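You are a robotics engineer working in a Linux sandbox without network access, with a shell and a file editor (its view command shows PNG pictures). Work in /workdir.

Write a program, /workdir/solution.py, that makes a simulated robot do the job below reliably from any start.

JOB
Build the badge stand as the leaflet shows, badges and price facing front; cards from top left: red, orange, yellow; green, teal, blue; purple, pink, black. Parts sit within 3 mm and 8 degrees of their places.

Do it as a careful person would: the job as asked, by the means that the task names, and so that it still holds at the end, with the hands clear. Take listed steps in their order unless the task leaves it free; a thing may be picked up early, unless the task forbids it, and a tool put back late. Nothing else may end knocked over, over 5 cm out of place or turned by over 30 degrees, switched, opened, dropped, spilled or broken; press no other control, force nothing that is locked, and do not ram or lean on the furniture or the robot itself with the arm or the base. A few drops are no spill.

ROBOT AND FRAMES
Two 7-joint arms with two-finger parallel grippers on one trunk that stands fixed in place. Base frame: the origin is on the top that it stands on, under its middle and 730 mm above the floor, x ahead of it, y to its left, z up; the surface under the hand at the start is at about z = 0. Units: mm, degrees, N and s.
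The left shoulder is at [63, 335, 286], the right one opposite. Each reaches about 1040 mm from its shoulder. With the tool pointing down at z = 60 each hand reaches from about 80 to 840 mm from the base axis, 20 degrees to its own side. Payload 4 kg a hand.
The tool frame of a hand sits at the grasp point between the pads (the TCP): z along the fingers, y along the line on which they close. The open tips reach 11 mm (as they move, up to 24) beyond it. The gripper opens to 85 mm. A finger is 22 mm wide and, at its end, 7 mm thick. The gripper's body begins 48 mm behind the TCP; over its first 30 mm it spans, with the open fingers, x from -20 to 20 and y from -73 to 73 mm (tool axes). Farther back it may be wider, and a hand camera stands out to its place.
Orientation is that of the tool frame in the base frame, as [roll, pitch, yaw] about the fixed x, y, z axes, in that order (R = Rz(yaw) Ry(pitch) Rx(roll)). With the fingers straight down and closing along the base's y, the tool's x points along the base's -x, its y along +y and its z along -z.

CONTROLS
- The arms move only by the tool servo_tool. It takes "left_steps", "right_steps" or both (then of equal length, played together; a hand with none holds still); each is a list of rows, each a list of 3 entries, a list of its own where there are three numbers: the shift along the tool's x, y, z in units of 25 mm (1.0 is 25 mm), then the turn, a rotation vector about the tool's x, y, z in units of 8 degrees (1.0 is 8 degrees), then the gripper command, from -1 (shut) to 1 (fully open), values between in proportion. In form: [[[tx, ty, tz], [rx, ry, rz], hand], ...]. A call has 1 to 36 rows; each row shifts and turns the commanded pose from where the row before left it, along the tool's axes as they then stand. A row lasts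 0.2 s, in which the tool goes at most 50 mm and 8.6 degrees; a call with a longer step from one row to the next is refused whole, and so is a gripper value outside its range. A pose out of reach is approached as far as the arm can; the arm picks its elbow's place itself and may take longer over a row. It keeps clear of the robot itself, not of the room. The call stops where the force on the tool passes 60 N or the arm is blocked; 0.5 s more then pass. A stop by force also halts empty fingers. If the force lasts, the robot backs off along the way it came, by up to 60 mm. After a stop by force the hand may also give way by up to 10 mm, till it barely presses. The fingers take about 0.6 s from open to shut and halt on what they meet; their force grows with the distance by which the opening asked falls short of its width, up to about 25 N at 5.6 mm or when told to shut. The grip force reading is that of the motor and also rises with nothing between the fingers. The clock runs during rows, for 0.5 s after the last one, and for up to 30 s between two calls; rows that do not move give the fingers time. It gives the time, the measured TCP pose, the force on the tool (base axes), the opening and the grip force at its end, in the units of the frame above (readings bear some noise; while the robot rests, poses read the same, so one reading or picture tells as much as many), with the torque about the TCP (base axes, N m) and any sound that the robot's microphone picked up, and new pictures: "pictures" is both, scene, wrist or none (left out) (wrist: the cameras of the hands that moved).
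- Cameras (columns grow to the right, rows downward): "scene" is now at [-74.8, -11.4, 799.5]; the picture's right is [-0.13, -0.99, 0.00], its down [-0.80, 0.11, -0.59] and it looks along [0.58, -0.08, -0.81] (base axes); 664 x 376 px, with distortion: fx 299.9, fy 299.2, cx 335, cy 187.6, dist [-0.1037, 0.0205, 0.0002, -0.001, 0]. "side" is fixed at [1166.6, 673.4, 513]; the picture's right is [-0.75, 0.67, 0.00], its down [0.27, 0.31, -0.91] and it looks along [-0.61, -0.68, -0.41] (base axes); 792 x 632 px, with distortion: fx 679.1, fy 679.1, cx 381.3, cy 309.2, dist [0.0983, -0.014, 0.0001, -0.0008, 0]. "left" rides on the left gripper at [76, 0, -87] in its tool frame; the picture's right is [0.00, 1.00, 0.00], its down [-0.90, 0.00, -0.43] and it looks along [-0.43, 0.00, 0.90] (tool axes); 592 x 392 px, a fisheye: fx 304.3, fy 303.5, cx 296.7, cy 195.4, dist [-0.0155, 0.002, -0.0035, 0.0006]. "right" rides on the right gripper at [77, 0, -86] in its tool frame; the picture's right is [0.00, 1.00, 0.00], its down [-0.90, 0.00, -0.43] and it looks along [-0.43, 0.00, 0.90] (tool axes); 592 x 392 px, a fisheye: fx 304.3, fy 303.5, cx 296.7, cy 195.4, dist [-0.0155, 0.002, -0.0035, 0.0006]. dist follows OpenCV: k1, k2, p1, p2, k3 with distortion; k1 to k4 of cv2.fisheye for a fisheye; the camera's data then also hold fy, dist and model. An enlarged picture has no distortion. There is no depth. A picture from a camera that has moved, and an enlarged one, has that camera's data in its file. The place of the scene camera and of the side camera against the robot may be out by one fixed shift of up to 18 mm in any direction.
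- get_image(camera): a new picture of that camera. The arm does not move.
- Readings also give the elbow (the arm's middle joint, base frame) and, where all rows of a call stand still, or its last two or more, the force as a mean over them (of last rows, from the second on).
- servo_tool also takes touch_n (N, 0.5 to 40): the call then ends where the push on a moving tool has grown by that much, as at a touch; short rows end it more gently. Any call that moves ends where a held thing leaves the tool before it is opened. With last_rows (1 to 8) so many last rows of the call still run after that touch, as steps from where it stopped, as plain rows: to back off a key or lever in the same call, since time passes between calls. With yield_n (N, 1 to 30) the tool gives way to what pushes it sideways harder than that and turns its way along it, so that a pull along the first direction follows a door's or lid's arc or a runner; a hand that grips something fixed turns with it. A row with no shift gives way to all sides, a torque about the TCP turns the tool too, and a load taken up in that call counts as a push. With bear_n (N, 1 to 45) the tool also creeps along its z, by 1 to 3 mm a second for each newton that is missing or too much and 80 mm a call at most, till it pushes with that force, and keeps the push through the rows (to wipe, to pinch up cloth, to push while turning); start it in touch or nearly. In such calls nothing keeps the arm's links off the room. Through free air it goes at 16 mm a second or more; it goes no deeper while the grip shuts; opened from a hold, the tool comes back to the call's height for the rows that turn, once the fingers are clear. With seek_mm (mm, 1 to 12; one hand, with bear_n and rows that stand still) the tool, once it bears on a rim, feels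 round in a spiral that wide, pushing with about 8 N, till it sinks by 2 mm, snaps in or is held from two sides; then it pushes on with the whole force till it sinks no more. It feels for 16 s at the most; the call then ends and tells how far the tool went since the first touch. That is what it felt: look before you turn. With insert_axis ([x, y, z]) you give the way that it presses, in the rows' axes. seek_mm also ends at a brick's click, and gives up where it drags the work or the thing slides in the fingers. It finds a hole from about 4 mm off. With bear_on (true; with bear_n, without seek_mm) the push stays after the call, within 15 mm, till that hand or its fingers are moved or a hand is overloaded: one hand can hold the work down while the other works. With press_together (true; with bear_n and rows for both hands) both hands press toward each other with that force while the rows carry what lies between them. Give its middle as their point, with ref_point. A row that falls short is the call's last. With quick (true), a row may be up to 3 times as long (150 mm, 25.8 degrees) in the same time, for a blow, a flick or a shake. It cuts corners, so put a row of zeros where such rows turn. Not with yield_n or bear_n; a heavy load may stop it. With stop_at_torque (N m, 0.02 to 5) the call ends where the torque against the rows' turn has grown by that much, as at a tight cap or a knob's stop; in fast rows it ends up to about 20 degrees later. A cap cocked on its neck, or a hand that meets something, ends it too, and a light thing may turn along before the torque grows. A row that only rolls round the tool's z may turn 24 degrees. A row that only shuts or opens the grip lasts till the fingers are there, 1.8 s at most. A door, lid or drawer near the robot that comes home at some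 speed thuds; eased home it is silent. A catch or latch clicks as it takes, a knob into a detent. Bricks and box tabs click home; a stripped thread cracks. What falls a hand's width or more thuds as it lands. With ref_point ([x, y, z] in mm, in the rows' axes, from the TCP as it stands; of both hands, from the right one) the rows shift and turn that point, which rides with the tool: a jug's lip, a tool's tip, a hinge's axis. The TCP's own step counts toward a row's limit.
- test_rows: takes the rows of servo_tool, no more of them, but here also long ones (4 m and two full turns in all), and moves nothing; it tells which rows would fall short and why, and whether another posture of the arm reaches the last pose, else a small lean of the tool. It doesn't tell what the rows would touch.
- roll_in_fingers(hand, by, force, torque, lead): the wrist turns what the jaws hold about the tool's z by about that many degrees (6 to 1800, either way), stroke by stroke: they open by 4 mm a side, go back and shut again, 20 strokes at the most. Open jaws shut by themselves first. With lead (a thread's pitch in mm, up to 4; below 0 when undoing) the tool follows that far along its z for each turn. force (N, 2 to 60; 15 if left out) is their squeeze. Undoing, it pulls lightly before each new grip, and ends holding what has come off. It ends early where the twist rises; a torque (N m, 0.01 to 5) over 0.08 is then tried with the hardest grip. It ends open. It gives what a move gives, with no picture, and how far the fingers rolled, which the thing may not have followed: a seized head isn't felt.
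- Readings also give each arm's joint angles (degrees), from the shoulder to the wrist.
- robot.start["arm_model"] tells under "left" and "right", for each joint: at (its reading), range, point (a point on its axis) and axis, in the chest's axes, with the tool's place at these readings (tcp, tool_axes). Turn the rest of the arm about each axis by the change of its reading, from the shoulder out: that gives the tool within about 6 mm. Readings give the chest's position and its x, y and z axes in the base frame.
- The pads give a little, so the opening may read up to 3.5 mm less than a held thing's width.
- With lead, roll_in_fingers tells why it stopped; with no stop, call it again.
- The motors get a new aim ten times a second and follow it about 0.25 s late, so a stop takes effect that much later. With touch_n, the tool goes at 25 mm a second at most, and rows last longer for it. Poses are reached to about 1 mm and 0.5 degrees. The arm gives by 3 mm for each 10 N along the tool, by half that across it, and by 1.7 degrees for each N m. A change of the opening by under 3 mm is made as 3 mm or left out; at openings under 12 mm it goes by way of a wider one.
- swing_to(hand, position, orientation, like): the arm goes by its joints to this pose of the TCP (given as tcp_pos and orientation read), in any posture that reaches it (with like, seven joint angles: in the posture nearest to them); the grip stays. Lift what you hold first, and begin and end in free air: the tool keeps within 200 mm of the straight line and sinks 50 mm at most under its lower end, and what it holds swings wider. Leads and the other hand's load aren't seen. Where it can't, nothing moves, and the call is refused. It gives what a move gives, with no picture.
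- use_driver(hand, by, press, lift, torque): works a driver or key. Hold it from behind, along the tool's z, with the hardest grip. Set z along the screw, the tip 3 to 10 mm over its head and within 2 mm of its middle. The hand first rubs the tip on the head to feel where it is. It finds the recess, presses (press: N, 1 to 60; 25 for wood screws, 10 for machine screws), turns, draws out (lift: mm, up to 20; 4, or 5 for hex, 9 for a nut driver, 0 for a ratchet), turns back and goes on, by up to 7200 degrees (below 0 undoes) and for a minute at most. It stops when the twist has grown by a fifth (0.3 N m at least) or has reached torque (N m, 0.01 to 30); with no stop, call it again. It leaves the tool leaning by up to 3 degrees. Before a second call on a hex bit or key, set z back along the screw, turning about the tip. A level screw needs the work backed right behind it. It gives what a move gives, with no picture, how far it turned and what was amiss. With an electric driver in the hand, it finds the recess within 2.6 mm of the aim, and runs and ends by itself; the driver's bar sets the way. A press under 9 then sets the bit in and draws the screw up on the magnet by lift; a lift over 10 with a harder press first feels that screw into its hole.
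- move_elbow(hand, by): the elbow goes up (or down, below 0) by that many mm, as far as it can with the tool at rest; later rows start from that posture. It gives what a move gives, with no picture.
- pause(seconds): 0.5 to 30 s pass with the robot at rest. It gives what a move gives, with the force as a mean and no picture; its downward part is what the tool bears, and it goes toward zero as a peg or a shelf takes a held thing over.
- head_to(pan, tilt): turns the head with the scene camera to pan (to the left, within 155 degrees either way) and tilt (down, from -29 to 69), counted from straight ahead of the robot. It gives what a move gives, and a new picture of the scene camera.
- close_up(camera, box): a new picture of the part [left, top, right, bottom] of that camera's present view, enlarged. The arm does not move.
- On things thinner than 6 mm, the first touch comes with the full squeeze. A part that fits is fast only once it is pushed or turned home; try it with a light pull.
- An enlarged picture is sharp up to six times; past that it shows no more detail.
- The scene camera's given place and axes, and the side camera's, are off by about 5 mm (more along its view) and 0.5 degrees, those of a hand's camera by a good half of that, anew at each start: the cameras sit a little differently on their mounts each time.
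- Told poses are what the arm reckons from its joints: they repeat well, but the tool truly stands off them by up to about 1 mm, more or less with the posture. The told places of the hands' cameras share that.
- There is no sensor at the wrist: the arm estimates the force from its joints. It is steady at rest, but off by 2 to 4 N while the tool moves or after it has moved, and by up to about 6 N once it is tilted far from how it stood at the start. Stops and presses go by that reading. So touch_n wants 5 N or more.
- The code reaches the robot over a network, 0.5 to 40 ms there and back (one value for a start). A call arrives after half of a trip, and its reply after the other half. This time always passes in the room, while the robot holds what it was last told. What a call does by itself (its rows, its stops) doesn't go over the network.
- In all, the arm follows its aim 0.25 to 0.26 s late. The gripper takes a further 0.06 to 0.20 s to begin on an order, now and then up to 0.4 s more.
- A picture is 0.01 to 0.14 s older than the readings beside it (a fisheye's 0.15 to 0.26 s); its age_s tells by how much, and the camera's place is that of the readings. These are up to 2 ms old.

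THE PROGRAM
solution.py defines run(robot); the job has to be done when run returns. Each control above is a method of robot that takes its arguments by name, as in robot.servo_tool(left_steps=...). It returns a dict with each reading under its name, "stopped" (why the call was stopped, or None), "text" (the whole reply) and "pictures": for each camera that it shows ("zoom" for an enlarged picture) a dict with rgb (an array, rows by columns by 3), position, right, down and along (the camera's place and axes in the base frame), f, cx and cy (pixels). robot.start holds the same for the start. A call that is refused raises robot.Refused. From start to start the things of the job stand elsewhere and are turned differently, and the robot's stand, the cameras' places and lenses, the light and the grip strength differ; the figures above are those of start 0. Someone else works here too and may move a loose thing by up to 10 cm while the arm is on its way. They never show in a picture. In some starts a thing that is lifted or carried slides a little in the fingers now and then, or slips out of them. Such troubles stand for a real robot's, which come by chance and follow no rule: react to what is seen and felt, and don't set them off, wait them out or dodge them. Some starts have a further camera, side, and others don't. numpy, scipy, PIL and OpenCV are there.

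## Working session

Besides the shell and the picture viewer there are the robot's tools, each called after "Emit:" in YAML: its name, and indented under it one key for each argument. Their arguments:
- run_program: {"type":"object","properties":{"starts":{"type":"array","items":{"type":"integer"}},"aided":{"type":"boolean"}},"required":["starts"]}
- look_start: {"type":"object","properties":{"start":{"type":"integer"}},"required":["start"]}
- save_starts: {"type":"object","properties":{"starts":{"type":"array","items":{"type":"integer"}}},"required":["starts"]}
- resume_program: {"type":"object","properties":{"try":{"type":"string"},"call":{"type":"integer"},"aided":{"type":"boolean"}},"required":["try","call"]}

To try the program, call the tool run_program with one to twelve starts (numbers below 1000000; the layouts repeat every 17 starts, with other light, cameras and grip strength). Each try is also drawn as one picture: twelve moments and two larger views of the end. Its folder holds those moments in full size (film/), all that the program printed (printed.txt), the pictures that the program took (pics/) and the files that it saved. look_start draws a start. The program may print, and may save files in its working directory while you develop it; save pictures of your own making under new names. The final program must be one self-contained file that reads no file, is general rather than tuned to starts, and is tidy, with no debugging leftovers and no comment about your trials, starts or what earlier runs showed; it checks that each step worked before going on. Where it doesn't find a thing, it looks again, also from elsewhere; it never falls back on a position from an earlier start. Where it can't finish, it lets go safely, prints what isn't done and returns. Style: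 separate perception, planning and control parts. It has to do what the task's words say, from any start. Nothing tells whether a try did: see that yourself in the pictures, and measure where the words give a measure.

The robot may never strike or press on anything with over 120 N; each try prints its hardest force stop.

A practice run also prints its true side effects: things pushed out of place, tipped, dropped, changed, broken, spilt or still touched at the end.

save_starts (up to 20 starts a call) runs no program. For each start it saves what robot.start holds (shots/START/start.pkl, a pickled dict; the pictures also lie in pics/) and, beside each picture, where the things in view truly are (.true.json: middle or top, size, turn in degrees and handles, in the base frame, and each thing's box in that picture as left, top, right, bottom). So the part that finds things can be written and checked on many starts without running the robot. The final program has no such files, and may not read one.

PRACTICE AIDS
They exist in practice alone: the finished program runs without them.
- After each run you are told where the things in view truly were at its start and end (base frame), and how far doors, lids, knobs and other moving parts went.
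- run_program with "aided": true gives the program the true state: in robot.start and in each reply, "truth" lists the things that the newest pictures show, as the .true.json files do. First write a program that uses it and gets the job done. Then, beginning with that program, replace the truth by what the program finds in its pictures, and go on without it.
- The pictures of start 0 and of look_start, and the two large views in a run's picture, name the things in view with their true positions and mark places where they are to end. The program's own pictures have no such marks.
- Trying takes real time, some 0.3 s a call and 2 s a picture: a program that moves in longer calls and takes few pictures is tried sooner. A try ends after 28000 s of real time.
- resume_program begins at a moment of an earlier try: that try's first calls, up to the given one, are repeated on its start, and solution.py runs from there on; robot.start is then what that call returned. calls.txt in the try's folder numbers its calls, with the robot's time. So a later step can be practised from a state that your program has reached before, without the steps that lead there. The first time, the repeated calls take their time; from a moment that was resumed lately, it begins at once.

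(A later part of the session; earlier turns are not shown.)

```bash
cd /workdir && cat src/g_job.py
```

```text
# ============================================================================
# The job: looking, picking and placing, with a check after each step.
# ============================================================================

TRIES = 12
THIN = 5.0
SWEEPS = (((520, 290, 250, -90), (640, 110, 250, -90), (690, 230, 250, 180), (530, 210, 250, 180)),
          ((420, 330, 270, -45), (650, 380, 230, -135), (420, 100, 330, -90), (720, 60, 200, 135)))


class Builder:
    """Builds the stand with both arms: one works while the other watches."""

    def __init__(self, robot):
        readings = dict(robot.start)
        self.arms = [Arm(robot, side, readings) for side in HANDS]
        self.scene = None
        self.steps = []
        self.homes = {}

    @property
    def seats(self):
        return [seat for step in self.steps for seat in step]

    def other(self, arm):
        return self.arms[arm is self.arms[0]]

    def picture(self, arm, points=None):
        return arm.picture([body for each in self.arms for body in each.bodies()], points)

    def close_ups(self, arm, scopes):
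        """A close-up of each group of points, all from where the arm stands."""
        pictures = [self.picture(arm, points) for points in scopes]
        for picture in pictures:
            picture.stance = pictures[0].stance
        return pictures

    # ---- getting about ----

    def obstacles(self):
        return self.scene.bodies(*(arm.load for arm in self.arms)) if self.scene else []

    def reach(self, arm, *goals, rest=3):
        """Takes the arm to the first of the goals that it can get to, and returns that goal, or None."""
        for goal in goals:
            moves = passage(arm, self.other(arm), goal, self.obstacles())
            if moves is not None and not any(mover.journey(path, rest) for mover, path in moves if path):
                return goal
        return None

    def travel(self, arm, *goals, rest=3):
        """Like reach, but if no goal can be had, it puts the arm's posture right and insists."""
        goal = self.reach(arm, *goals, rest=rest)
        if goal is None:
            for each in (self.other(arm), arm):
                self.reach(each, parked(each), rest=0)
            arm.swing(parked(arm))
            goal = self.reach(arm, *goals, rest=rest)
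        if goal is None:
            raise Trouble(f"the {arm.side} arm finds no way")
        return goal

    def spread(self, arm):
        """Opens an empty hand wide, out of its camera's way; a spot that is too tight for that is left first."""
        if clearance(arm.bodies(arm.aim, 85), self.obstacles()) < 8:
            self.travel(arm, parked(arm), rest=0)
        arm.opening = 85.0

    # ---- looking round ----

    def sweep(self, stations):
        pictures = []
        for arm in self.arms:
            for x, y, z, heading in stations:
                self.reach(arm, arm.kin.eased(shift(x, arm.sign * y, z) @ tool_down(arm.sign * heading)))
                pictures.append(self.picture(arm))
            self.travel(arm, parked(arm), rest=0)
        return pictures

    def survey(self):
        """Finds the base and all the parts, looking again from elsewhere for what is lacking."""
        for arm in self.arms:
            arm.swing(parked(arm))
        pictures = []
        for stations in SWEEPS:
            pictures += self.sweep(stations)
            self.scene = self.scene or self.set_scene(pictures)
            for _ in range(3 if self.scene else 0):
                self.scene.search(pictures)
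                complete = not self.scene.lacking()
                self.inspect_sheets()
                if not self.scene.lacking():
                    self.scene.name_cards()
                    self.homes = {part: Home(part) for part in self.scene.parts}
                    return
                if not complete:
                    break
        raise Trouble("not all parts are to be seen")

    def set_scene(self, pictures):
        """Finds the base and calibrates the hand cameras on it."""
        mounts = [arm.mount for arm in self.arms]
        base = find_base(pictures, mounts)
        if base is None:
            return None
        close = []
        for arm in self.arms:
            for heading, dip in ((-90, 70), (180, 85), (90, 80)):
                T = look_pose(base.pose[:3, 3], 290, arm.sign * heading, dip)
                if arm.kin.reaches(T) and self.reach(arm, T) is not None:
                    close.append(self.picture(arm, apply(base.pose, BASE.shape.corners * 1.15)))
            self.travel(arm, parked(arm), rest=0)
        calibrate(base, pictures + close, mounts)
        self.steps = leaflet_steps(base)
        return Scene(base, pictures)

    def inspect_sheets(self):
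        """Looks at the faces of the cards and the slate, and gives up those that can't be made out."""
        for sheet in self.scene.of(CARD, SLATE):
            for swing in (0, 25, -25, 180):
                unread = [part for part in self.scene.of(CARD, SLATE) if part.tint is None]
                if sheet not in unread:
                    break
                toward = sheet.pose[:3, 1] * np.sign(-sheet.pose[0, 1])
                near = [part for part in unread if gap(part.pose, sheet.pose)[0] < (120 if swing == 0 else 1)]
                points = np.vstack([part.corners() for part in near])
                target = (points.min(0) + points.max(0)) / 2
                heading = math.degrees(math.atan2(toward[1], toward[0])) + swing
                arm = self.arms[int(target[1] < 0)]
                poses = viewpoints(arm, target, self.scene.bodies(), [], heading + vec(0, 15, -15, 180),
                                   (52, 62), (280, 220))
                if self.reach(arm, *poses) is not None:
                    picture = self.picture(arm, points)
                    for part in near:
                        self.scene.inspect(part, picture)
            if sheet in self.scene.parts and sheet.tint is None:
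                self.scene.parts.remove(sheet)

    def look_round(self, part, points, margin, count):
        """Close-ups of the points, where the part may be, and of a margin round them, from several sides."""
        pictures, frame = [], points[:, None] + margin * np.array([X, Y, -X, -Y, Z / 2])
        for arm, poses in ring_of_views(self.arms, points, self.obstacles(), count, part).items():
            self.spread(arm)
            for T in poses:
                if self.reach(arm, T) is not None:
                    pictures.append(self.picture(arm, frame.reshape(-1, 3)))
        return pictures

    def find_again(self, part, seat, widely=True):
        """Looks for a mislaid part below where it was last known to be, and then farther off; tells if it is found."""
        usual = [part.pose, part.anchor, seat.rest(), *(holder.pose for holder in part.holders)]
        last, lost_at = part.middle, part.pose
        farther = [part.anchor[:3, 3], *(last + 200 * way for way in (Y, -Y, X, -X))]
        for centre in [last] + farther * widely:
            spots = self.scene.landing(centre + patch((-50, 0, 50), (-50, 0, 50), [0]), part)
            pictures = self.look_round(part, spots, 80 + part.kind.foot[1, 0], 7)
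            suspects = self.scene.suspects(part, pictures, usual, centre) if len(pictures) > 2 else ()
            for part.pose in itertools.islice(distinct(suspects, part.shape), 3):
                if self.scene.confirm(part, self.look_round(part, apply(part.pose, part.shape.tracing[0]), 12, 5)):
                    part.anchor = part.pose
                    self.scene.missing.discard(part)
                    return True
            part.pose = lost_at
        self.scene.missing.add(part)
        return False

    # ---- one part ----

    def fill(self, seat):
        """Builds a part into the seat, starting afresh whenever it turns out to be somewhere else.

        It breaks off if a mishap has undone an earlier step.
        """
        while seat.part is None and seat.tries < TRIES:
            try:
                self.install(self.fetch(seat), seat)
            except Mislaid as trouble:
                print(trouble)
                seat.tries += 1
                if not self.recover(trouble, seat):
                    return

    def recover(self, trouble, seat):
        """Finds a mislaid part and sees to it that it can be got at; tells whether the stand is still as it was."""
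        part = trouble.part
        at_stand = self.scene.base.covers(part.corners(), -30).any()
        if not isinstance(trouble, Buried):
            if self.find_again(part, seat):
                seat.take(part)
                return not at_stand or self.review()
            seat.tries += 2
            if not (at_stand and isinstance(trouble, Dropped)):
                raise Trouble(f"the {part.name} is not to be seen")
        self.dig_out(part)
        return False

    def dig_out(self, part):
        """Takes the stand down, last step first, until a part that fell into it can be had; then puts that away."""
        for step in self.steps[::-1]:
            filled = [seat for seat in step[::-1] if seat.part]
            for seat in filled:
                built, seat.part = seat.part, None
                self.put_away(built)
            if filled and self.find_again(part, self.homes[part], widely=False):
                part.foiled.clear()
                if any(lifting_grips(self.arms, part, self.scene)):
                    break
        self.put_away(part)

    def put_away(self, part):
        """Takes a part back to where it came from."""
        home = self.homes[part]
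        home.part = None
        for _ in range(3):
            self.fill(home)
        if home.part is None:
            raise Trouble(f"the {part.name} could not be put away")

    def review(self):
        """Tells whether the topmost parts still sit; the seat of one that was knocked counts as empty again."""
        filled = [seat for seat in self.seats if seat.part]
        tops = [seat for seat in filled if not any(seat in each.bearers for each in filled)]
        pictures = self.look_round(None, np.vstack([seat.part.corners() for seat in tops]), 10, 6) if tops else []
        for seat in tops if pictures else ():
            part, seat.part = seat.part, None
            if not self.sits(part, seat, pictures) and self.find_again(part, seat):
                seat.take(part, STILL_SEATED)
        return all(seat.part for seat in tops)

    def fetch(self, seat):
        """Picks up a part for the seat and returns the grip on it."""
        built = [each.part for each in self.seats]
        spare = [part for part in self.scene.parts if seat.suits(part) and part not in built]
        parts = [part for part in spare if part not in self.scene.missing]
        if not parts:
            raise Mislaid(spare[0], "is still missing")
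        parts = [part for part in parts if clearance([part], [part.moved(seat.goal())]) < 15] or parts
        twins = [each for each in self.seats if each is not seat and not each.part and any(map(each.suits, parts))]
        grip = choose_part(self.arms, parts, seat, twins[0] if twins else None, self.scene)
        if grip is None:
            return self.rescue(parts, seat)
        grip.part.pose = grip.part.pose @ turn(Z, grip.spin)
        self.pick(grip, seat)
        return grip

    def rescue(self, parts, seat):
        """Picks up a part that lies awkwardly and passes it to the other hand, whose grip it returns."""
        giver = choose_rescue(self.arms, parts, seat, self.scene)
        for part in parts if any(each.part for each in self.seats) else ():
            if self.scene.base.covers(part.middle) and (giver is None or len(part.foiled) > 1):
                raise Buried(part, "lies too deep in the stand")
        if giver is None:
            for part in filter(self.shove, parts):
                raise Mislaid(part, "had to be shifted")
            raise Trouble(f"there is no grip for the {seat.name}")
        arm, other, part = giver.arm, self.other(giver.arm), giver.part
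        self.pick(giver)
        attitude = arm.aim
        if part.kind.printed:
            self.show(giver)
        giver.tool = inv(arm.hold)
        for taker, at in itertools.islice(hand_overs(giver, other, seat, self.scene), 5):
            other.opening = taker.opening
            waiting = standing_off(taker.turned(taker.spin), at, arm.bodies(giver.at(at)))
            if self.meet(arm, giver.at(at), waiting) and self.hand_over(giver, taker):
                self.post(taker, seat.goal(LOW_HOVER), seat.carriers())
                return taker
        self.set_down(arm, attitude)
        raise Mislaid(part, "could not be passed on")

    def shove(self, part):
        """Pushes the part into the open with the shut fingers, each time in another way; tells whether it could try."""
        for arm, T, step in itertools.islice(shoves(self.arms, part, self.scene), part.shoved, None):
            part.shoved += 1
            self.travel(self.other(arm), parked(self.other(arm)), rest=0)
            arm.grip(0)
            if self.reach(arm, T @ shift(z=-STAND_OFF)) is None:
                continue
            arm.move([T, raised(T, -9)], 0, pace=4, touch_n=6)
            start = arm.aim
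            arm.move([shift(*step) @ start], 0, pace=5, touch_n=20)
            part.pose = shift(*(arm.pose - start)[:2, 3]) @ part.pose
            free = shift(*3 * (Z - unit(step))) @ arm.pose
            arm.move([free, free @ shift(z=-STAND_OFF)], pace=10)
            return True
        return False

    def meet(self, arm, goal, other_goal):
        return self.reach(arm, goal) is not None and self.reach(self.other(arm), other_goal) is not None

    def show(self, grip):
        """Shows a held sheet's front to the other arm's camera, to learn which way up it is."""
        arm, part = grip.arm, grip.part
        if any(self.meet(arm, *poses) for poses in itertools.islice(showings(grip, self.other(arm), self.scene), 4)):
            if self.scene.confirm(part, [self.picture(each, part.corners()) for each in self.arms]):
                arm.take(part, inv(arm.pose) @ part.pose)

    def hand_over(self, giver, taker):
        """Passes the part from one hand to the other, which waits close by; tells whether that worked."""
        part, waiting = giver.part, taker.arm.aim
        pictures = [self.picture(arm, part.corners()) for arm in self.arms]
        if not measure(pictures, part, (), held_poses(giver.arm), self.scene):
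            return False
        spun = part.pose @ turn(Z, taker.spin)
        at = taker.at(spun)
        if taker.arm.move([at @ shift(z=-45)], 0, pace=15) or taker.arm.move([at], 2, pace=5, touch_n=8) or \
                not taker.arm.clasp(taker.width, False):
            taker.arm.grip(taker.opening)
            taker.arm.move([waiting], pace=10)
            return False
        giver.arm.load = None
        giver.arm.grip(giver.opening)
        away = standing_off(giver, giver.arm.aim @ inv(giver.tool), taker.arm.bodies())
        giver.arm.move([giver.arm.aim @ shift(z=-20), away], pace=10)
        taker.arm.take(part, squared(inv(taker.arm.pose) @ spun, inv(taker.tool)))
        return True

    def post(self, grip, at, carriers=()):
        """Puts the other arm where it can watch the gripped part at that pose; returns all the places that would do."""
        observer = self.other(grip.arm)
        self.spread(observer)
        passing = [grip.at(raised(T, 60)) for T in (at, grip.part.pose)]
        lookouts = Lookouts(observer, grip, at, carriers, passing, self.scene.bodies(grip.part))
        self.travel(observer, *lookouts.best(), parked(observer))
        return lookouts

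    def sight(self, grip, watched):
        """Measures the part that is about to be picked up; tells whether the pictures show it there."""
        part = grip.part
        points = part.corners()
        pictures = [self.picture(grip.arm, points)]
        trial = part.moved(part.pose)
        free = {trial: STANDING_DOUBT if part.stands else doubt_at(inv(part.pose) @ shift(*part.middle), LYING_DOUBT)}
        if watched:
            pictures.append(self.picture(self.other(grip.arm), points))
            free[pictures[1].stance] = STANCE_DOUBT
        there = Fit(pictures, [trial], free, self.scene.bodies(part)).grade(trial) > BORNE_OUT
        if there:
            part.pose = trial.pose
        return there

    def pick(self, grip, seat=None):
        """Takes hold of the part and lifts it clear.

        A part that lies loose is watched up to the last moment; beside a thin one the tips first feel for the ground.
        """
        arm, part = grip.arm, grip.part
        loose = not part.stands
        if loose:
            self.post(grip, part.pose)
        at = grip.at(part.gripped)
        clear = part.bounds()[1][2] - at[2, 3] + fingertip(grip.width) + 10
        arm.opening = grip.opening
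        hover = arm.kin.eased(backed(at, clear + (40 if loose else 20)))
        self.travel(arm, hover)
        try:
            if loose and arm.move([arm.kin.eased(backed(at, clear), 4)], 3, pace=5, touch_n=8):
                raise Mislaid(part, "is in the fingers' way")
            if not self.sight(grip, loose) and loose:
                raise Mislaid(part, "is not where it was")
            at = grip.at(part.gripped)
            if arm.move([arm.kin.eased(backed(at, clear), 4)], 0, pace=15) or \
                    arm.move([backed(at, min(clear, LIFT)), at], 1, pace=5, touch_n=8):
                raise Mislaid(part, "is in the fingers' way")
            if np.ptp(part.corners()[:, 2]) < THIN:
                arm.move([raised(at, -5)], 1, pace=4, touch_n=6)
            if not arm.clasp(grip.width, grip.delicate) or not (part.holders or self.sight(grip, True)):
                raise Mislaid(part, "is not rightly between the fingers")
            arm.take(part, squared(inv(arm.pose) @ part.gripped, inv(grip.tool)))
            if seat:
                self.post(grip, seat.goal(LOW_HOVER), seat.carriers())
            lifts = loose and way_out(grip, self.obstacles()) or [LIFT * Z]
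            if arm.move([shift(*by) @ arm.aim for by in lifts], 0, pace=5):
                raise Mislaid(part, "does not come up")
        except Mislaid as trouble:
            part.foiled += [] if isinstance(trouble, Dropped) else [at]
            arm.load = None
            arm.grip(grip.opening)
            arm.move([backed(arm.aim, LIFT / 2), hover], pace=10)
            raise

    def install(self, grip, seat):
        """Carries the held part to its seat, sets it in, lets go and checks that it sits."""
        arm, part = grip.arm, grip.part
        self.travel(arm, seat.goal(HIGH_HOVER) @ inv(arm.hold))
        lookouts = self.post(grip, seat.goal(LOW_HOVER), seat.carriers())
        for attempt in range(6):
            if self.line_up(arm, seat, lookouts, attempt):
                if self.press_home(arm, seat, attempt):
                    break
                arm.move([raised(arm.pose, HIGH_HOVER - seat.height(part))], 3, pace=4)
            self.travel(self.other(arm), *lookouts.best(), parked(self.other(arm)))
        else:
            self.set_down(arm, arm.aim)
            raise Mislaid(part, "did not go in")
        self.release(arm, grip.opening)
        part.pose = seat.rest()
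        if not self.sits(part, seat, self.watch(arm, seat, part)):
            raise Mislaid(part, "does not seem to sit right")

    def sits(self, part, seat, pictures):
        """Counts the part as built in if the pictures show it in the seat, not too high and not leaning back."""
        rest, kind = seat.rest(), seat.kind
        guesses = [(rest, kind.play), (raised(rest, 3), kind.play + SITTING_HIGH)]
        guesses += [(rest @ turn(X, -3 * kind.slump), kind.play)] if kind.slump else []
        return measure(pictures, part, seat.carriers(), guesses, self.scene) and seat.take(part)

    def watch(self, worker, seat, part):
        """Close-ups by both hand cameras of where the part meets its seat."""
        return [picture for arm in (worker, self.other(worker)) for picture in self.close_ups(arm, seat.scopes(part))]

    def line_up(self, arm, seat, lookouts, attempt):
        """Brings the held part right over its seat, even if it slid in the fingers; tells whether it could be seen.

        After a first rough measurement, the other arm looks from several places.
        """
        part, observer = arm.load, self.other(arm)
        for step in range(5):
            pictures, used = self.watch(arm, seat, part), [observer.aim]
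            while step and len(used) < (3 if attempt else 2):
                if self.reach(observer, *lookouts.best(used)) is None:
                    break
                used.append(observer.aim)
                pictures += self.close_ups(observer, seat.scopes(part))
            seen = measure(pictures, part, seat.carriers(), held_poses(arm), self.scene)
            if seen:
                arm.correct(inv(arm.pose) @ part.pose)
                if step and (seat.miss(part.pose, LOW_HOVER) < (1.5, 1.5, 2.0)).all():
                    break
                arm.creep(seat.goal(LOW_HOVER) @ inv(arm.hold))
            elif step:
                break
        lookouts.spent += used
        return seen

    def press_home(self, arm, seat, attempt):
        """Lowers the part into its seat, feeling about wherever it stalls; tells whether it is home."""
        part, back, depth = arm.load, inv(arm.hold), seat.kind.depth
        level = seat.height(part)
        for _ in range(3):
            heights = np.arange(-depth - 0.1, min(level, LOW_HOVER) - 0.5, 1.3)[::-1]
            arm.follow([seat.entering(h, back[0, 3]) @ back for h in heights], 2, touch_n=6)
            level = seat.height(part)
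            if level < 1.3 - depth:
                break
            arm.follow([seat.entering(max(level + z, -depth), back[0, 3]) @ shift(x, y) @ back
                        for x, y, z in rosette(min(1.4 + 0.3 * attempt, 2.4))], touch_n=11)
            level, stalled = seat.height(part), level
            if level > stalled - 1.2:
                break
        return seat.height(part) + depth < (1.5 if attempt < 2 else 3.0)

    def release(self, arm, opening):
        """Takes the pressure off, opens the fingers and draws them clear."""
        arm.move([raised(arm.pose, 1.0)], 1)
        part, arm.load = arm.load, None
        arm.grip(opening)
        clear = part.bounds()[1][2] - arm.pose[2, 3] + fingertip(opening) + 12
        arm.move([raised(arm.aim, min(clear, LIFT)), arm.kin.eased(raised(arm.aim, clear), 6)], 3, pace=10)

    def set_down(self, arm, attitude):
        """Lowers the held part onto a free patch, or else onto what is below it, and lets go."""
        self.reach(arm, *resting_places(arm, attitude, self.scene))
        arm.move([raised(arm.aim, -arm.load.bounds()[0][2] - 5)], 1, pace=4, touch_n=6)
        self.release(arm, min(arm.width + 12, 85))

    # ---- the whole job ----

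    def build(self):
        """Fills the seats in the leaflet's order; one that fails has another turn after its step, or after the next."""
        turns = {seat: number for number, step in enumerate(self.steps) for seat in step}
        while due := [seat for seat in turns if seat.part is None and seat.tries < TRIES and all(seat.carriers())]:
            seat = min(due, key=turns.get)
            try:
                self.fill(seat)
            except Trouble as trouble:
                print(trouble)
                seat.tries += 1
                turns[seat] = math.ceil(turns[seat]) + 0.5
                self.stand_clear()

    def stand_clear(self):
        """Lets go of whatever is still held, and takes both hands away."""
        for arm in sorted(self.arms, key=lambda arm: arm.load is None):
            with contextlib.suppress(Trouble):
                if arm.load is not None:
                    self.set_down(arm, arm.aim)
            self.reach(arm, parked(arm))


def run(robot):
    builder = Builder(robot)
    try:
        builder.survey()
        builder.build()
        if not builder.review():
            builder.build()
    except Trouble as trouble:
        print(trouble)
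    builder.stand_clear()
    undone = [seat.name for seat in builder.seats if seat.part is None] if builder.seats else ["the whole stand"]
    print("not done: " + ", ".join(undone) if undone else "the stand is built")
```

```bash
cd /workdir && cat src/e_plan.py
```

```text
class Seat:
    """A place in the stand: the kind of part it takes, the seats that carry it, and the part once it is in."""

    def __init__(self, name, kind, bearers=(), mouth=None):
        self.name, self.kind, self.bearers, self.mouth = name, kind, bearers, mouth
        self.part = None
        self.tries = 0

    def carriers(self):
        return [seat.part for seat in self.bearers]

    def suits(self, part):
        return part.kind is self.kind and (part.kind is not CARD or part.name == self.name)

    def goal(self, above=None):
        """The part's pose when it is home, or when its foot is that far above the mouth."""
        mouth = self.mouth(*(part.pose for part in self.carriers()))
        return mouth @ shift(z=-self.kind.depth if above is None else above)

    def rest(self):
        return self.goal() @ turn(X, self.kind.slump)

    def entering(self, above, end):
        """The part's pose on its way in: that end of its foot leads, drawn in a little, until it is below the mouth."""
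        sign = np.sign(self.kind.heel) * (1 if end > 1 else -1)
        corner = self.kind.foot[int(sign > 0)]
        inward, tip = np.interp(above, (-3.5, -1.5), (0, 1.5)), np.interp(above, (-8, -5), (0, self.kind.heel))
        return self.goal(above) @ shift(*corner - sign * inward * X) @ turn(Y, sign * tip) @ shift(*-corner)

    def height(self, part):
        """How far the lower end of the part's foot is above the mouth."""
        return apply(inv(self.goal(0)) @ part.pose, self.kind.foot)[:, 2].min()

    def miss(self, at, above=None):
        """How far the worse end of the foot of a part at that pose is from its goal, along each axis."""
        return np.abs(apply(inv(self.goal(above)) @ at, self.kind.foot) - self.kind.foot).max(0)

    def take(self, part, tolerance=FRESHLY_SEATED):
        """Counts the part as built in if it sits here within the tolerance, and tells whether it does."""
        for at in (part.pose @ turn(Z, angle) for angle in self.kind.turns):
            if (vec(np.linalg.norm(self.miss(at)), tilt_of(inv(self.rest()) @ at)) < tolerance).all():
                self.part, part.pose, part.anchor = part, at, at
                return True
        return False

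    def scopes(self, part):
        """For each carrier, points round the bits of it and of the part that are to meet."""
        mouth, scopes = self.goal(0), []
        for carrier in self.carriers() or [part]:
            middle, reach = 0 * X, np.abs(self.kind.shape.corners).max(0) + 32
            if len(self.bearers) > 1:
                middle, reach = apply(inv(mouth), carrier.middle) * X, vec(45, 45, 60)
            points = apply(inv(mouth), np.vstack([part.corners(), carrier.corners()]))
            scopes.append(apply(mouth, np.clip(points, middle - reach, middle + reach)))
        return scopes


class Home(Seat):
    """The place that a part came from: its holder, or where it lay."""

    def __init__(self, part):
        super().__init__(part.name, part.kind, mouth=lambda at=part.pose: levelled(at) @ shift(z=part.kind.depth))
        self.owner = part
        for holder in part.holders:
            holder.anchor = holder.pose

    def carriers(self):
        return self.owner.holders

    def suits(self, part):
        return part is self.owner


def leaflet_steps(base):
    """The leaflet's steps, each a list of seats.  Facing the stand's front, left to right is along the base's y."""

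    def fixed(T):
        return lambda carrier: carrier @ T

    def bridging(point):
        return lambda left, right: spanning(apply(left, point), apply(right, point))

    ground = Seat("base", BASE)
    ground.part = base
    sides = (("left", -1), ("right", 1))
    cheeks = [Seat(f"{name} cheek", CHEEK, [ground], fixed(shift(CHEEK_SLOT[0], s * CHEEK_SLOT[1])))
              for name, s in sides]
    rails = [Seat(f"{name} rail", kind, cheeks, bridging(vec(x, 0, top)))
             for name, kind, (x, top) in zip(("low", "middle", "top"), (RAIL, RAIL, DRILLED), CHEEK_STEPS)]
    lean = turn(X, CARD_LEAN)
    cards = [[Seat(f"{colour} card", CARD, [rail], fixed(shift((i - 1) * CARD_PITCH, 0, RAIL_SIZE[2]) @ lean))
              for i, colour in enumerate(row)] for row, rail in zip(CARD_ROWS, rails[::-1])]
    posts = [Seat(f"{name} dowel", POST, rails[-1:], fixed(shift(s * POST_HOLE, 0, RAIL_SIZE[2]))) for name, s in sides]
    header = Seat("header", HEADER, posts, bridging(vec(0, 0, POST_LENGTH)))
    slate = Seat("price slate", SLATE, [ground], fixed(shift(SLATE_SLOT) @ turn(Z, 90)))
    return [cheeks, rails[:2], rails[2:], *cards, posts, [header], [slate]]


class Grip:
    """A way for one arm to hold a part: the tool's pose in the part's frame, and the jaws' width."""

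    def __init__(self, arm, part, tool, width, cost):
        self.arm, self.part, self.tool, self.width, self.cost = arm, part, tool, width, cost
        self.opening = width + 2 * JAW_ROOM[0]
        self.spin = 0

    @property
    def delicate(self):
        """Whether it takes a card by its edges, which must be held but not squeezed."""
        return self.part.kind is CARD and self.width > 50

    def at(self, part_pose):
        return part_pose @ self.tool

    def turned(self, degrees):
        """The same grip on a part that looks alike when turned by that much."""
        grip = copy.copy(self)
        grip.tool = turn(Z, degrees) @ self.tool
        return grip

    def straddles(self):
        """Whether nothing but the pads' faces meets the part."""
        hand = Body("hand", hand_shape(math.ceil(self.width + 1)), self.tool)
        return separation(hand, self.part.moved(np.eye(4))) > 0.2

    def untried(self, T):
        """Whether the fingers would lie otherwise than in any try that failed."""
        return all(np.linalg.norm((T - other)[:3, 2:] * (60, 1)) > 8 for other in self.part.foiled)

    def fit_opening(self, poses, obstacles, margin):
        """Narrows the opening until the hand keeps the margin at these poses; tells whether it does."""
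        if all(self.arm.kin.reaches(T, 5 * margin, 5 * margin) and self.untried(T) for T in poses):
            for opening in (self.width + 2 * room for room in JAW_ROOM):
                if opening <= self.opening and all(clearance(self.arm.bodies(T, opening), obstacles) >= margin
                                                   for T in poses):
                    self.opening = opening
                    return True
        return False


def backed(T, by):
    """The tool pose drawn back as nearly upward as the open pads can slide."""
    return shift(*by * unit(Z - T[2, 1] * T[:3, 1])) @ T


def plumb(T):
    """The tool pose, swung about the grasp point until it points straight down."""
    return pose(turn(np.cross(T[:3, 2], -Z), 180 - tilt_of(T))[:3, :3] @ T[:3, :3], T[:3, 3])


def squared(hold, planned):
    """The part's pose in the hand once the pads have centred it and turned it flat against them."""
    step = untwist(hold @ inv(planned))
    return twist(step * vec(1, 0, 1, 0, 1, 0)) @ planned


def doubt_at(frame, spread):
    """Spreads along and about the axes of a frame that is given in a part's, as a covariance in the part's axes."""
    R, lever = frame[:3, :3], np.cross(np.eye(3), frame[:3, 3])
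    carry = np.block([[R, np.radians(lever @ R)], [np.zeros((3, 3)), R]])
    return carry @ np.diag(np.square(spread)) @ carry.T


def doubt_in_hand(hold, spread):
    return doubt_at(inv(hold) @ shift(z=12), spread)


def held_poses(arm):
    """Where the load may be, each with how unsure that is: as it was gripped, slid down, or swung about the pads."""
    slides = [shift(z=-by) @ arm.pose for by in (4, 10)]
    swings = [arm.pose @ shift(z=12) @ turn(Y, angle) @ shift(z=-12) for angle in (-6, 6)]
    return [*((arm.pose @ arm.grasp, doubt_in_hand(arm.grasp, doubt)) for doubt in (FIRM_DOUBT, HOLD_DOUBT)),
            *((tool @ arm.grasp, doubt_in_hand(arm.grasp, SLID_DOUBT)) for tool in slides + swings)]


def rosette(radius):
    """Offsets that pass through the middle in every direction while they sink a little."""
    steps = np.arange(1, 37)
    out = radius * np.sin(steps * math.pi / 3)
    way = np.radians(90 + 10 * steps)
    return zip(out * np.cos(way), out * np.sin(way), np.maximum(0.5 - 0.5 * steps, -1.5 - steps / 36))


def seating_grips(arms, part, seat):
    """Grips that leave the foot free, best first: upright, central, by the nearer arm, its camera on the outside."""
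    grips, usual, goal = [], part.kind.pinches[0], seat.goal()
    for arm, pinch, flip, lean in itertools.product(arms, part.kind.pinches, (0, 180), range(-50, 51, 5)):
        x, low, axis, width = pinch
        tool, tip = tool_down(flip + (90 if axis is X else 0), lean), fingertip(width)
        pad = tool[:3, 2] * (tip - 8)
        tool = shift(x - pad[0], -pad[1], low - tip * tool[2, 2] + PAD_HALF * abs(tool[2, 0])) @ tool
        cost = abs(lean) / 8 + abs(x - usual[0]) / 25 + abs(low - usual[1]) / 3
        cost -= arm.sign * ((part.pose + goal)[1, 3] / 150 + 0.2 * (goal @ tool)[1, 0])
        grips.append(Grip(arm, part, tool, width, cost))
    return sorted(grips, key=lambda grip: grip.cost)


def handiest(grip, at):
    """The turns that leave the part alike, first those with the camera on the far side and the most reach left."""
    poses = {angle: grip.turned(angle).at(at) for angle in grip.part.kind.turns}
    return sorted(poses, key=lambda angle: -poses[angle][0, 0] - grip.arm.kin.slack(poses[angle]) / 100)


def for_seat(grip, seat, obstacles, margin):
    """The grip, turned so that the hand can set the part into the seat, or None."""
    for angle in handiest(grip, seat.goal()):
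        turned = grip.turned(angle)
        poses = [turned.at(seat.goal(above)) for above in (None, HIGH_HOVER)]
        if turned.fit_opening(poses, obstacles, margin) and turned.straddles():
            return turned
    return None


def choose_grip(arms, part, seat, scene):
    """The cheapest grip on the part that works both where it is and at the seat, or None."""
    options = [grip for grip in seating_grips(arms, part, seat) if grip.at(part.gripped)[2, 2] < -0.5]
    obstacles = scene.bodies(part) + (scene.ground if tilt_of(part.gripped) > 3 else [])
    for margin, option in itertools.product((3.5, 1.2), options):
        grip = for_seat(option, seat, obstacles, margin)
        for spin in handiest(grip, part.gripped) if grip else ():
            T = grip.turned(spin).at(part.gripped)
            if grip.fit_opening([T, backed(T, LIFT)], obstacles, margin):
                grip.spin, grip.cost = spin, grip.cost - margin
                return grip
    return None


def choose_part(arms, parts, seat, twin, scene):
    """The grip on whichever part suits the seat, bearing in mind that the other must suit its twin."""
    plans = []
    for part in parts:
        grip = choose_grip(arms, part, seat, scene)
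        if grip:
            rest = [choose_grip(arms, other, twin, scene) for other in parts if twin and other is not part]
            plans.append((grip.cost + sum(later.cost if later else 20 for later in rest), grip))
    return min(plans, key=lambda plan: plan[0])[1] if plans else None


def clasping_grips(arms, part, scene):
    """Grips, best first, that lift the part however it lies, reaching as far round it as there is room."""
    options, given = [], set()
    obstacles = scene.bodies(part) + [ground for ground in scene.ground if separation(part, ground) > -5]
    for (rank, (middle, axis, width)), way in itertools.product(enumerate(part.kind.clasps), (1, -1)):
        for angle in np.arange(0, 360, 7.5):
            along = apply(turn(axis, angle), X if axis is Z else Z)
            frame = pose(np.array([np.cross(way * axis, along), way * axis, along]).T, middle)
            T = part.pose @ frame
            for arm in [arm for arm in arms if T[2, 2] < -0.55 and arm.kin.reaches(T @ shift(z=-15), 0, 0)]:
                cost = 3 * rank / len(part.kind.clasps) + (180 - tilt_of(T) - min(arm.kin.ease(T), 30)) / 15
                cost += angle % 15 / 5 - arm.sign * T[1, 3] / 300
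                options += [((arm, rank, way, angle), Grip(arm, part, frame @ shift(z=bite - fingertip(width)), width,
                                                           cost + risk)) for bite, risk in BITE_RISKS.items()]
    for approach, grip in sorted(options, key=lambda option: option[1].cost):
        T = grip.at(part.pose)
        if approach not in given and grip.straddles() and \
                clearance(grip.arm.bodies(T, grip.width), obstacles) > -0.7 and \
                grip.fit_opening([T, backed(T, LIFT)], obstacles, 1.2):
            given.add(approach)
            yield grip


def way_out(grip, obstacles):
    """Shifts that lift the gripped part into the open, straight up or else aslant at first; None if it is shut in."""

    @functools.lru_cache(maxsize=None)
    def space(*by):
        at = shift(*by) @ grip.part.gripped
        movers = [*grip.arm.bodies(grip.at(at), grip.width), grip.part.moved(at)]
        return min(clearance(movers, obstacles, 12), grip.arm.kin.slack(grip.at(at)))

    ways, column = [], np.outer((0, 15, 35, 65, 110), Z)
    for aside, heading, rise in itertools.product((0, 15, 30, 55, 85), range(0, 360, 45), (LIFT, 6)):
        step = apply(turn(Z, heading), vec(aside, 0, rise))
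        spare = [space(*s * step) - min(space(0, 0, 0), 0) + 0.5 for s in (0.2, 0.45, 0.7)]
        ways.append((min(*spare, *(space(*step + up) - 2 for up in column)), step))
        if ways[-1][0] > 0:
            break
    least, step = max(ways, key=lambda way: way[0])
    top = next((up for i, up in enumerate(column) if min(space(*step + by) for by in column[i:]) > 8), column[-1])
    return [step, step + top][:1 + top.any()] if least > -3 else None


def openings(part, scene):
    """Shifts, best first, that take a part to a more open place on the mat, past as little as can be."""
    obstacles, options = scene.bodies(part), []
    for length, heading in itertools.product((40, 75, 120), range(0, 360, 15)):
        step = apply(turn(Z, heading), length * X)
        if scene.mat.covers(part.middle + step, 25):
            way = [part.moved(shift(*s * step) @ part.pose) for s in np.arange(1, 0, -8 / length)]
            headroom = sum(clearance([part.moved(raised(way[0].pose, up))], obstacles, 45) for up in (0, 25, 60))
            options.append((length / 8 - headroom - 5 * clearance(way, obstacles, 0), step))
    return [step for _, step in sorted(options, key=lambda option: option[0])]


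def slides_along(arm, poses, obstacles):
    """Whether the shut hand can take all these poses without touching anything."""
    return all(arm.kin.reaches(T, 4, 6) and clearance(arm.bodies(T, 0), obstacles, 2) >= 2 for T in poses)


def pushes(arms, part, step, obstacles):
    """Ways, best first, for the shut fingers to stand behind a part that is to make that step: arm and tool pose."""
    options, finger, way = [], Body("hand", hand_shape(0), None), unit(step)
    level, leans = part.bounds()[0][2] + 3, (0, 10, -10, 25, -25, 35, -35)
    for heading, lean, side in itertools.product(range(0, 360, 90), leans, leans):
        attitude = tool_down(heading + math.degrees(math.atan2(way[1], way[0])), lean) @ turn(X, side)
        T = shift(*part.middle - 160 * way) @ attitude @ shift(z=-fingertip(0))
        T = raised(T, level - finger.moved(T).bounds()[0][2])
        for _ in range(6):
            T = shift(*way * (separation(finger.moved(T), part) - 3)) @ T
        options += [(math.hypot(lean, side) / 10 - arm.sign * T[1, 3] / 300, arm, T)
                    for arm in arms if arm.kin.reaches(T, 6, 10)]
    for _, arm, T in sorted(options, key=lambda option: option[0]):
        if slides_along(arm, [T @ shift(z=-by) for by in (0, 12, 30, 60, STAND_OFF)], [*obstacles, part]):
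            yield arm, T


def shoves(arms, part, scene):
    """Ways, best first, to push a part into the open: the arm, where it sets its shut fingers down, and its step."""
    obstacles = scene.bodies(part)
    for step in openings(part, scene)[:40]:
        for arm, T in pushes(arms, part, step, obstacles):
            way = [shift(*s * step) @ T for s in np.linspace(0, 1, 9)]
            if slides_along(arm, way + [way[-1] @ shift(z=-by) for by in (30, 60, STAND_OFF)], obstacles):
                yield arm, T, step
                break


def standing_off(grip, at, other):
    """The tool pose, drawn straight back from the grip, where the hand is in open air beside the other arm."""
    for by in range(0, 200, 10):
        T = grip.at(at) @ shift(z=-by)
        if clearance(grip.arm.bodies(T, grip.opening), [grip.part.moved(at), *other], 60) > 48:
            break
    return T


def meetings(giver, taker, obstacles):
    """Poses for a part at which both grips on it can be had, each hand coming from its own side.

    The best are low over open ground, where a fall would do no harm.
    """
    a, b = giver.tool[:3, 2], taker.tool[:3, 2]
    down, across = unit(a + b), unit(b - a) * giver.arm.sign
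    centred = pose(np.array([np.cross(down, across), across, -down])) @ shift(*(giver.tool + taker.tool)[:3, 3] / -2)
    options, shaft = [], Body("shaft", block((-20, -20, 0), (20, 20, 300)), None)
    for x, y, z in itertools.product((440, 520, 600), (0, 90, -90, 210, -210), (160, 230, 300, 370)):
        here, below = [], max(0, clearance([shaft.moved(shift(x, y))], obstacles, 60)) / 4 - z / 40
        for yaw, pitch, roll in itertools.product((0, 30, -30), (0, 20, -20), (0, 15, -15)):
            at = upright(x, y, z, yaw) @ turn(Y, pitch) @ turn(X, roll) @ centred
            poses = [(grip.arm.kin, grip.at(at) @ shift(z=-by)) for grip in (giver, taker) for by in (0, 100)]
            if all(kin.slack(T) > 25 for kin, T in poses) and (ease := min(kin.ease(T) for kin, T in poses)) > 12:
                here.append((min(30, ease) + below - (abs(yaw) + abs(roll)) / 15, at))
        options += sorted(here, key=lambda option: -option[0])[:3]
    for _, at in sorted(options, key=lambda option: -option[0]):
        arms = [grip.arm.bodies(grip.at(at), grip.opening) for grip in (giver, taker)]
        if clearance([*arms[0], *arms[1], giver.part.moved(at)], obstacles) > 35 and \
                min(clearance(arms[0][1:], arms[1]), clearance(arms[0], arms[1][1:])) > 30:
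            yield at


def can_meet(giver, taker):
    """Whether the two hands can come at the part together, and draw back from it, without touching."""
    if not -0.75 < giver.tool[:3, 2] @ taker.tool[:3, 2] < 0.65:
        return False
    return all(separation(*(Body("hand", hand_shape(round(grip.opening)), grip.tool @ shift(z=-by))
                            for grip, by in zip((giver, taker), backs))) > 5
               for backs in ((0, 0), (0, 20), (20, 0), (0, 45), (45, 0)))


def hand_overs(giver, other, seat, scene):
    """Ways to pass a held part on, best first: the other arm's grip for the seat, and the part's pose meanwhile."""
    obstacles = scene.bodies(giver.part)
    for option in seating_grips([other], giver.part, seat):
        if any(can_meet(giver, option.turned(angle)) for angle in seat.kind.turns):
            grip = for_seat(option, seat, obstacles, 2.5)
            for spin in seat.kind.turns if grip else ():
                if can_meet(giver, grip.turned(spin)):
                    for at in itertools.islice(meetings(giver, grip.turned(spin), obstacles), 2):
                        grip.spin = spin
                        yield grip, at


def showings(giver, other, scene):
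    """Ways to hold a sheet up so that the other arm's camera faces its front: both arms' tool poses."""
    for dip, heading in itertools.product((115, 130), range(0, 360, 45)):
        tool = shift(*giver.part.kind.middle) @ turn(X, 90) @ look_pose(0 * X, 230, heading, dip)
        viewer = Grip(other, giver.part, tool, 70, 0)
        if giver.tool[1, 2] < 0.5 and can_meet(giver, viewer):
            for at in itertools.islice(meetings(giver, viewer, scene.bodies(giver.part)), 1):
                yield giver.at(at), viewer.at(at)


def lifting_grips(arms, part, scene, count=25, wanted=lambda grip: True):
    """Of the best grips that take the part as it lies, those that are wanted and can bring it out."""
    grips = filter(wanted, itertools.islice(clasping_grips(arms, part, scene), count))
    return (grip for grip in grips if way_out(grip, scene.bodies(part)))


def choose_rescue(arms, parts, seat, scene):
    """A grip that lifts one of the parts, if possible such that the other arm can take it over for the seat.

    The more tries have failed, the more a sure grip counts for.
    """

    def passable(grip):
        return any(hand_overs(grip, arms[grip.arm is arms[0]], seat, scene))

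    choices = [lifting_grips(arms, part, scene, 90 // (1 + len(part.foiled)) ** 2, passable) for part in parts]
    choices += [lifting_grips(arms, part, scene) for part in parts]
    return next(itertools.chain(*choices), None)


def room(arm, T, obstacles, other):
    """How far the arm and its load stay from the things, and less by a margin from the other arm."""
    movers = arm.laden(T)
    return min(clearance(movers, obstacles + SURROUNDINGS), clearance(movers, other, 60) - 20)


def route(arm, start, goal, obstacles, other):
    """Waypoints that take the arm to the goal clear of everything, or None.

    It rises, crosses as low as it can and comes down; an empty hand in open air may go straight or slant.
    """
    kin, ends = arm.kin, (start, goal)
    tight = min(6, *(kin.ease(T) - 3 for T in ends))
    free = [room(arm, T, obstacles, other) for T in ends]
    open_air = [arm.load is None and space > 24 for space in free]

    def clear(A, B, margin):
        way, length, whirl = kin.line(A, B)
        stops = (way(s) for s in np.linspace(0, 1, 2 + int(length / 20 + whirl / 6)))
        return all(kin.slack(T) > 2 and kin.ease(T) > tight and room(arm, T, obstacles, other) >= margin for T in stops)

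    @functools.lru_cache(maxsize=None)
    def exits(end, height):
        T, margin = ends[end], min(8.0, free[end] / 2, free[end] - 1.5)
        slants = (0 * X, arm.sign * Y, -X, X)[:4 if open_air[end] else 1]
        for attitude, slant in itertools.product((T, plumb(T))[:1 + int(tilt_of(T) < 165)], slants):
            top = shift(*0.7 * slant * (height - T[2, 3])) @ at_height(attitude, height)
            top = kin.eased(top, min(15, kin.slack(T)))
            if clear(T, top, 20 if slant.any() else margin):
                return [T, top][not open_air[end]:]
        return [T][not open_air[end]:]

    for margin, height in itertools.product((16, 7), np.arange(max(T[2, 3] for T in ends), 420, 20)):
        for over in itertools.product(exits(0, height), exits(1, height)) if free[1] > -1.5 else ():
            if clear(*over, margin + 6 * any(open_air)):
                return [T for T, before in zip([*over, goal], [start, *over]) if max(gap(before, T)) > 0.5]
    return None


def passage(arm, other, goal, obstacles):
    """Moves, as (arm, waypoints), that bring the arm to the goal; either arm may have to stand aside first."""
    for legs in ([(arm, goal)],
                 [(other, parked(other)), (arm, goal)],
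                 [(other, parked(other)), (arm, parked(arm)), (arm, goal)],
                 [(arm, parked(arm)), (other, parked(other)), (arm, goal)]):
        at, moves = {arm: arm.aim, other: other.aim}, []
        if other.load is not None:
            legs = [leg for leg in legs if leg[0] is arm]
        for mover, to in legs:
            still = other if mover is arm else arm
            path = route(mover, at[mover], to, obstacles, still.laden(at[still]))
            if path is None:
                break
            moves.append((mover, path))
            at[mover] = to
        else:
            return moves
    return None


def resting_places(arm, attitude, scene):
    """Tool poses, roomiest first, that hold the load just above a free patch of the mat or the base."""
    obstacles, places = scene.bodies(arm.load), []
    for x, y, angle, ground in itertools.product(range(400, 781, 30), range(-390, 391, 30), (0, 90, -90),
                                                 (scene.mat, scene.base)):
        T = upright(x, y, 0, angle) @ pose(attitude[:3, :3])
        T = raised(T, ground.bounds()[1][2] + 12 - arm.load.moved(T @ arm.hold).bounds()[0][2])
        if ground.covers(arm.load.moved(T @ arm.hold).corners()).all() and arm.kin.slack(T) > 30:
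            others = [body for body in obstacles if body is not ground]
            places.append((clearance(arm.laden(T), others, 60) - gap(T, arm.aim)[0] / 30, T))
    return [T for _, T in sorted(places, key=lambda place: -place[0])[:20] if arm.kin.reaches(T)]


def parked(arm):
    return shift(480, arm.sign * 400, 330) @ tool_down(-arm.sign * 90)


def viewpoints(arm, target, obstacles, other, headings, dips, distances):
    """Poses from which the arm can look at the target, well clear of everything, with the way up open."""
    for heading, dip, distance, above in itertools.product(headings, dips, distances, (8, -12)):
        T = look_pose(target, distance, heading, dip, above)
        if arm.kin.slack(T) > 12 and T[2, 2] < -0.6 and T[2, 3] > 70 and arm.kin.reaches(T):
            heights = np.arange(T[2, 3], max(T[2, 3] + 1, 300), 70)
            column = [body for z in heights for body in arm.bodies(at_height(T, z), 85)]
            if clearance(column[:2], obstacles) > 25 and clearance(column, other, 60) > 45:
                yield T


class Lookouts:
    """The places from which one arm can watch the other hold a part at a given pose, and what each would tell.

    They keep clear of the worker there and at the poses that it will be `passing`.
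    """

    def __init__(self, observer, grip, at, carriers, passing, obstacles):
        worker, T, bodies = grip.arm, grip.at(at), [grip.part.moved(at), *carriers]
        at_work = worker.bodies(T, grip.width)
        busy = [body for tool in (T, *passing) for body in worker.bodies(tool, 40)]
        self.observer, self.spent = observer, []
        self.places = list(viewpoints(observer, at[:3, 3], [*obstacles, bodies[0]], busy,
                                      -observer.sign * np.arange(30, 211, 20), (24, 36, 50, 65), (240, 320, 400, 500)))
        stay = observer.bodies(observer.aim, 85)
        if clearance(stay, [*obstacles, bodies[0]]) > 25 and clearance(stay, busy, 60) > 45:
            self.places.append(observer.aim)
        feet = apply(at, grip.part.kind.foot)
        self.gains = [forecast(observer.view(place, at_work + observer.bodies(place, 85)), bodies, obstacles,
                               STANCE_DOUBT, feet) for place in self.places]
        prior = block_diag(doubt_in_hand(inv(grip.tool), HOLD_DOUBT), *(np.diag(c.kind.play ** 2) for c in carriers))
        self.known = np.linalg.inv(prior) + forecast(worker.view(T, at_work), bodies, obstacles, STANCE_DOUBT, feet)
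        self.levers = [self.lever(bodies, foot) for foot in feet]

    @staticmethod
    def lever(bodies, point):
        """How the bodies' motions move a point of the first against the nearest of the others, chiefly sideways."""
        nearest = sorted(bodies[1:], key=lambda body: np.linalg.norm(body.pose[:3, 3] - point))[:1]
        columns = []
        for body in bodies:
            R, sign = body.pose[:3, :3], (body is bodies[0]) - (body in nearest)
            columns += [sign * R, sign * np.radians(np.cross(R.T, point - body.pose[:3, 3])).T]
        return np.diag([1, 1, 0.5]) @ np.hstack(columns)

    def best(self, used=()):
        """The places that add most to those used; one that has been tried in vain counts for less."""
        known, options = self.known, []
        for other in used if self.places else ():
            known = known + self.gains[np.argmin([sum(gap(place, other)) for place in self.places])]
        for place, gain in zip(self.places, self.gains):
            if all(gap(place, other)[0] > 70 for other in used):
                cover = np.linalg.inv(known + gain)
                doubt = math.sqrt(max(np.trace(lever @ cover @ lever.T) for lever in self.levers))
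                stale = sum(gap(place, other)[0] < 70 for other in self.spent)
                options.append((doubt * (1 + 0.25 * stale - 0.1 * (max(gap(place, self.observer.aim)) < 3)), place))
        return [place for _, place in sorted(options, key=lambda option: option[0])[:6]]


def ring_of_views(arms, points, obstacles, count, sought):
    """Poses, for each arm, that between them see the points well, and from sides as different as can be."""
    target = points.mean(0)
    options = [(arm, T) for arm in arms
               for T in viewpoints(arm, target, obstacles, [], range(0, 360, 30), (45, 62, 80), (260, 330, 430))]
    eyes = np.array([apply(T, CAMERA_MOUNT[:3, 3]) - target for _, T in options]).reshape(-1, 3)
    screens = [body for body in obstacles if body is not sought]
    covered = [np.any([hidden(points, target + eye, body, 0) for body in screens], 0).mean() for eye in eyes]
    worth = unit(eyes)[:, 2] / 4 - np.linalg.norm(eyes, axis=1) / 900 - 0.6 * vec(*covered)
    novelty, chosen = np.full(len(options), 0.8), []
    for _ in range(min(count, len(options))):
        chosen.append(np.argmax(novelty + worth))
        novelty = np.minimum(novelty, np.linalg.norm(unit(eyes) - unit(eyes[chosen[-1]]), axis=1))
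        novelty[chosen] = -9
    return {arm: sorted((options[i][1] for i in chosen if options[i][0] is arm),
                        key=lambda T: arm.kin.posture(T)[6]) for arm in arms}
```

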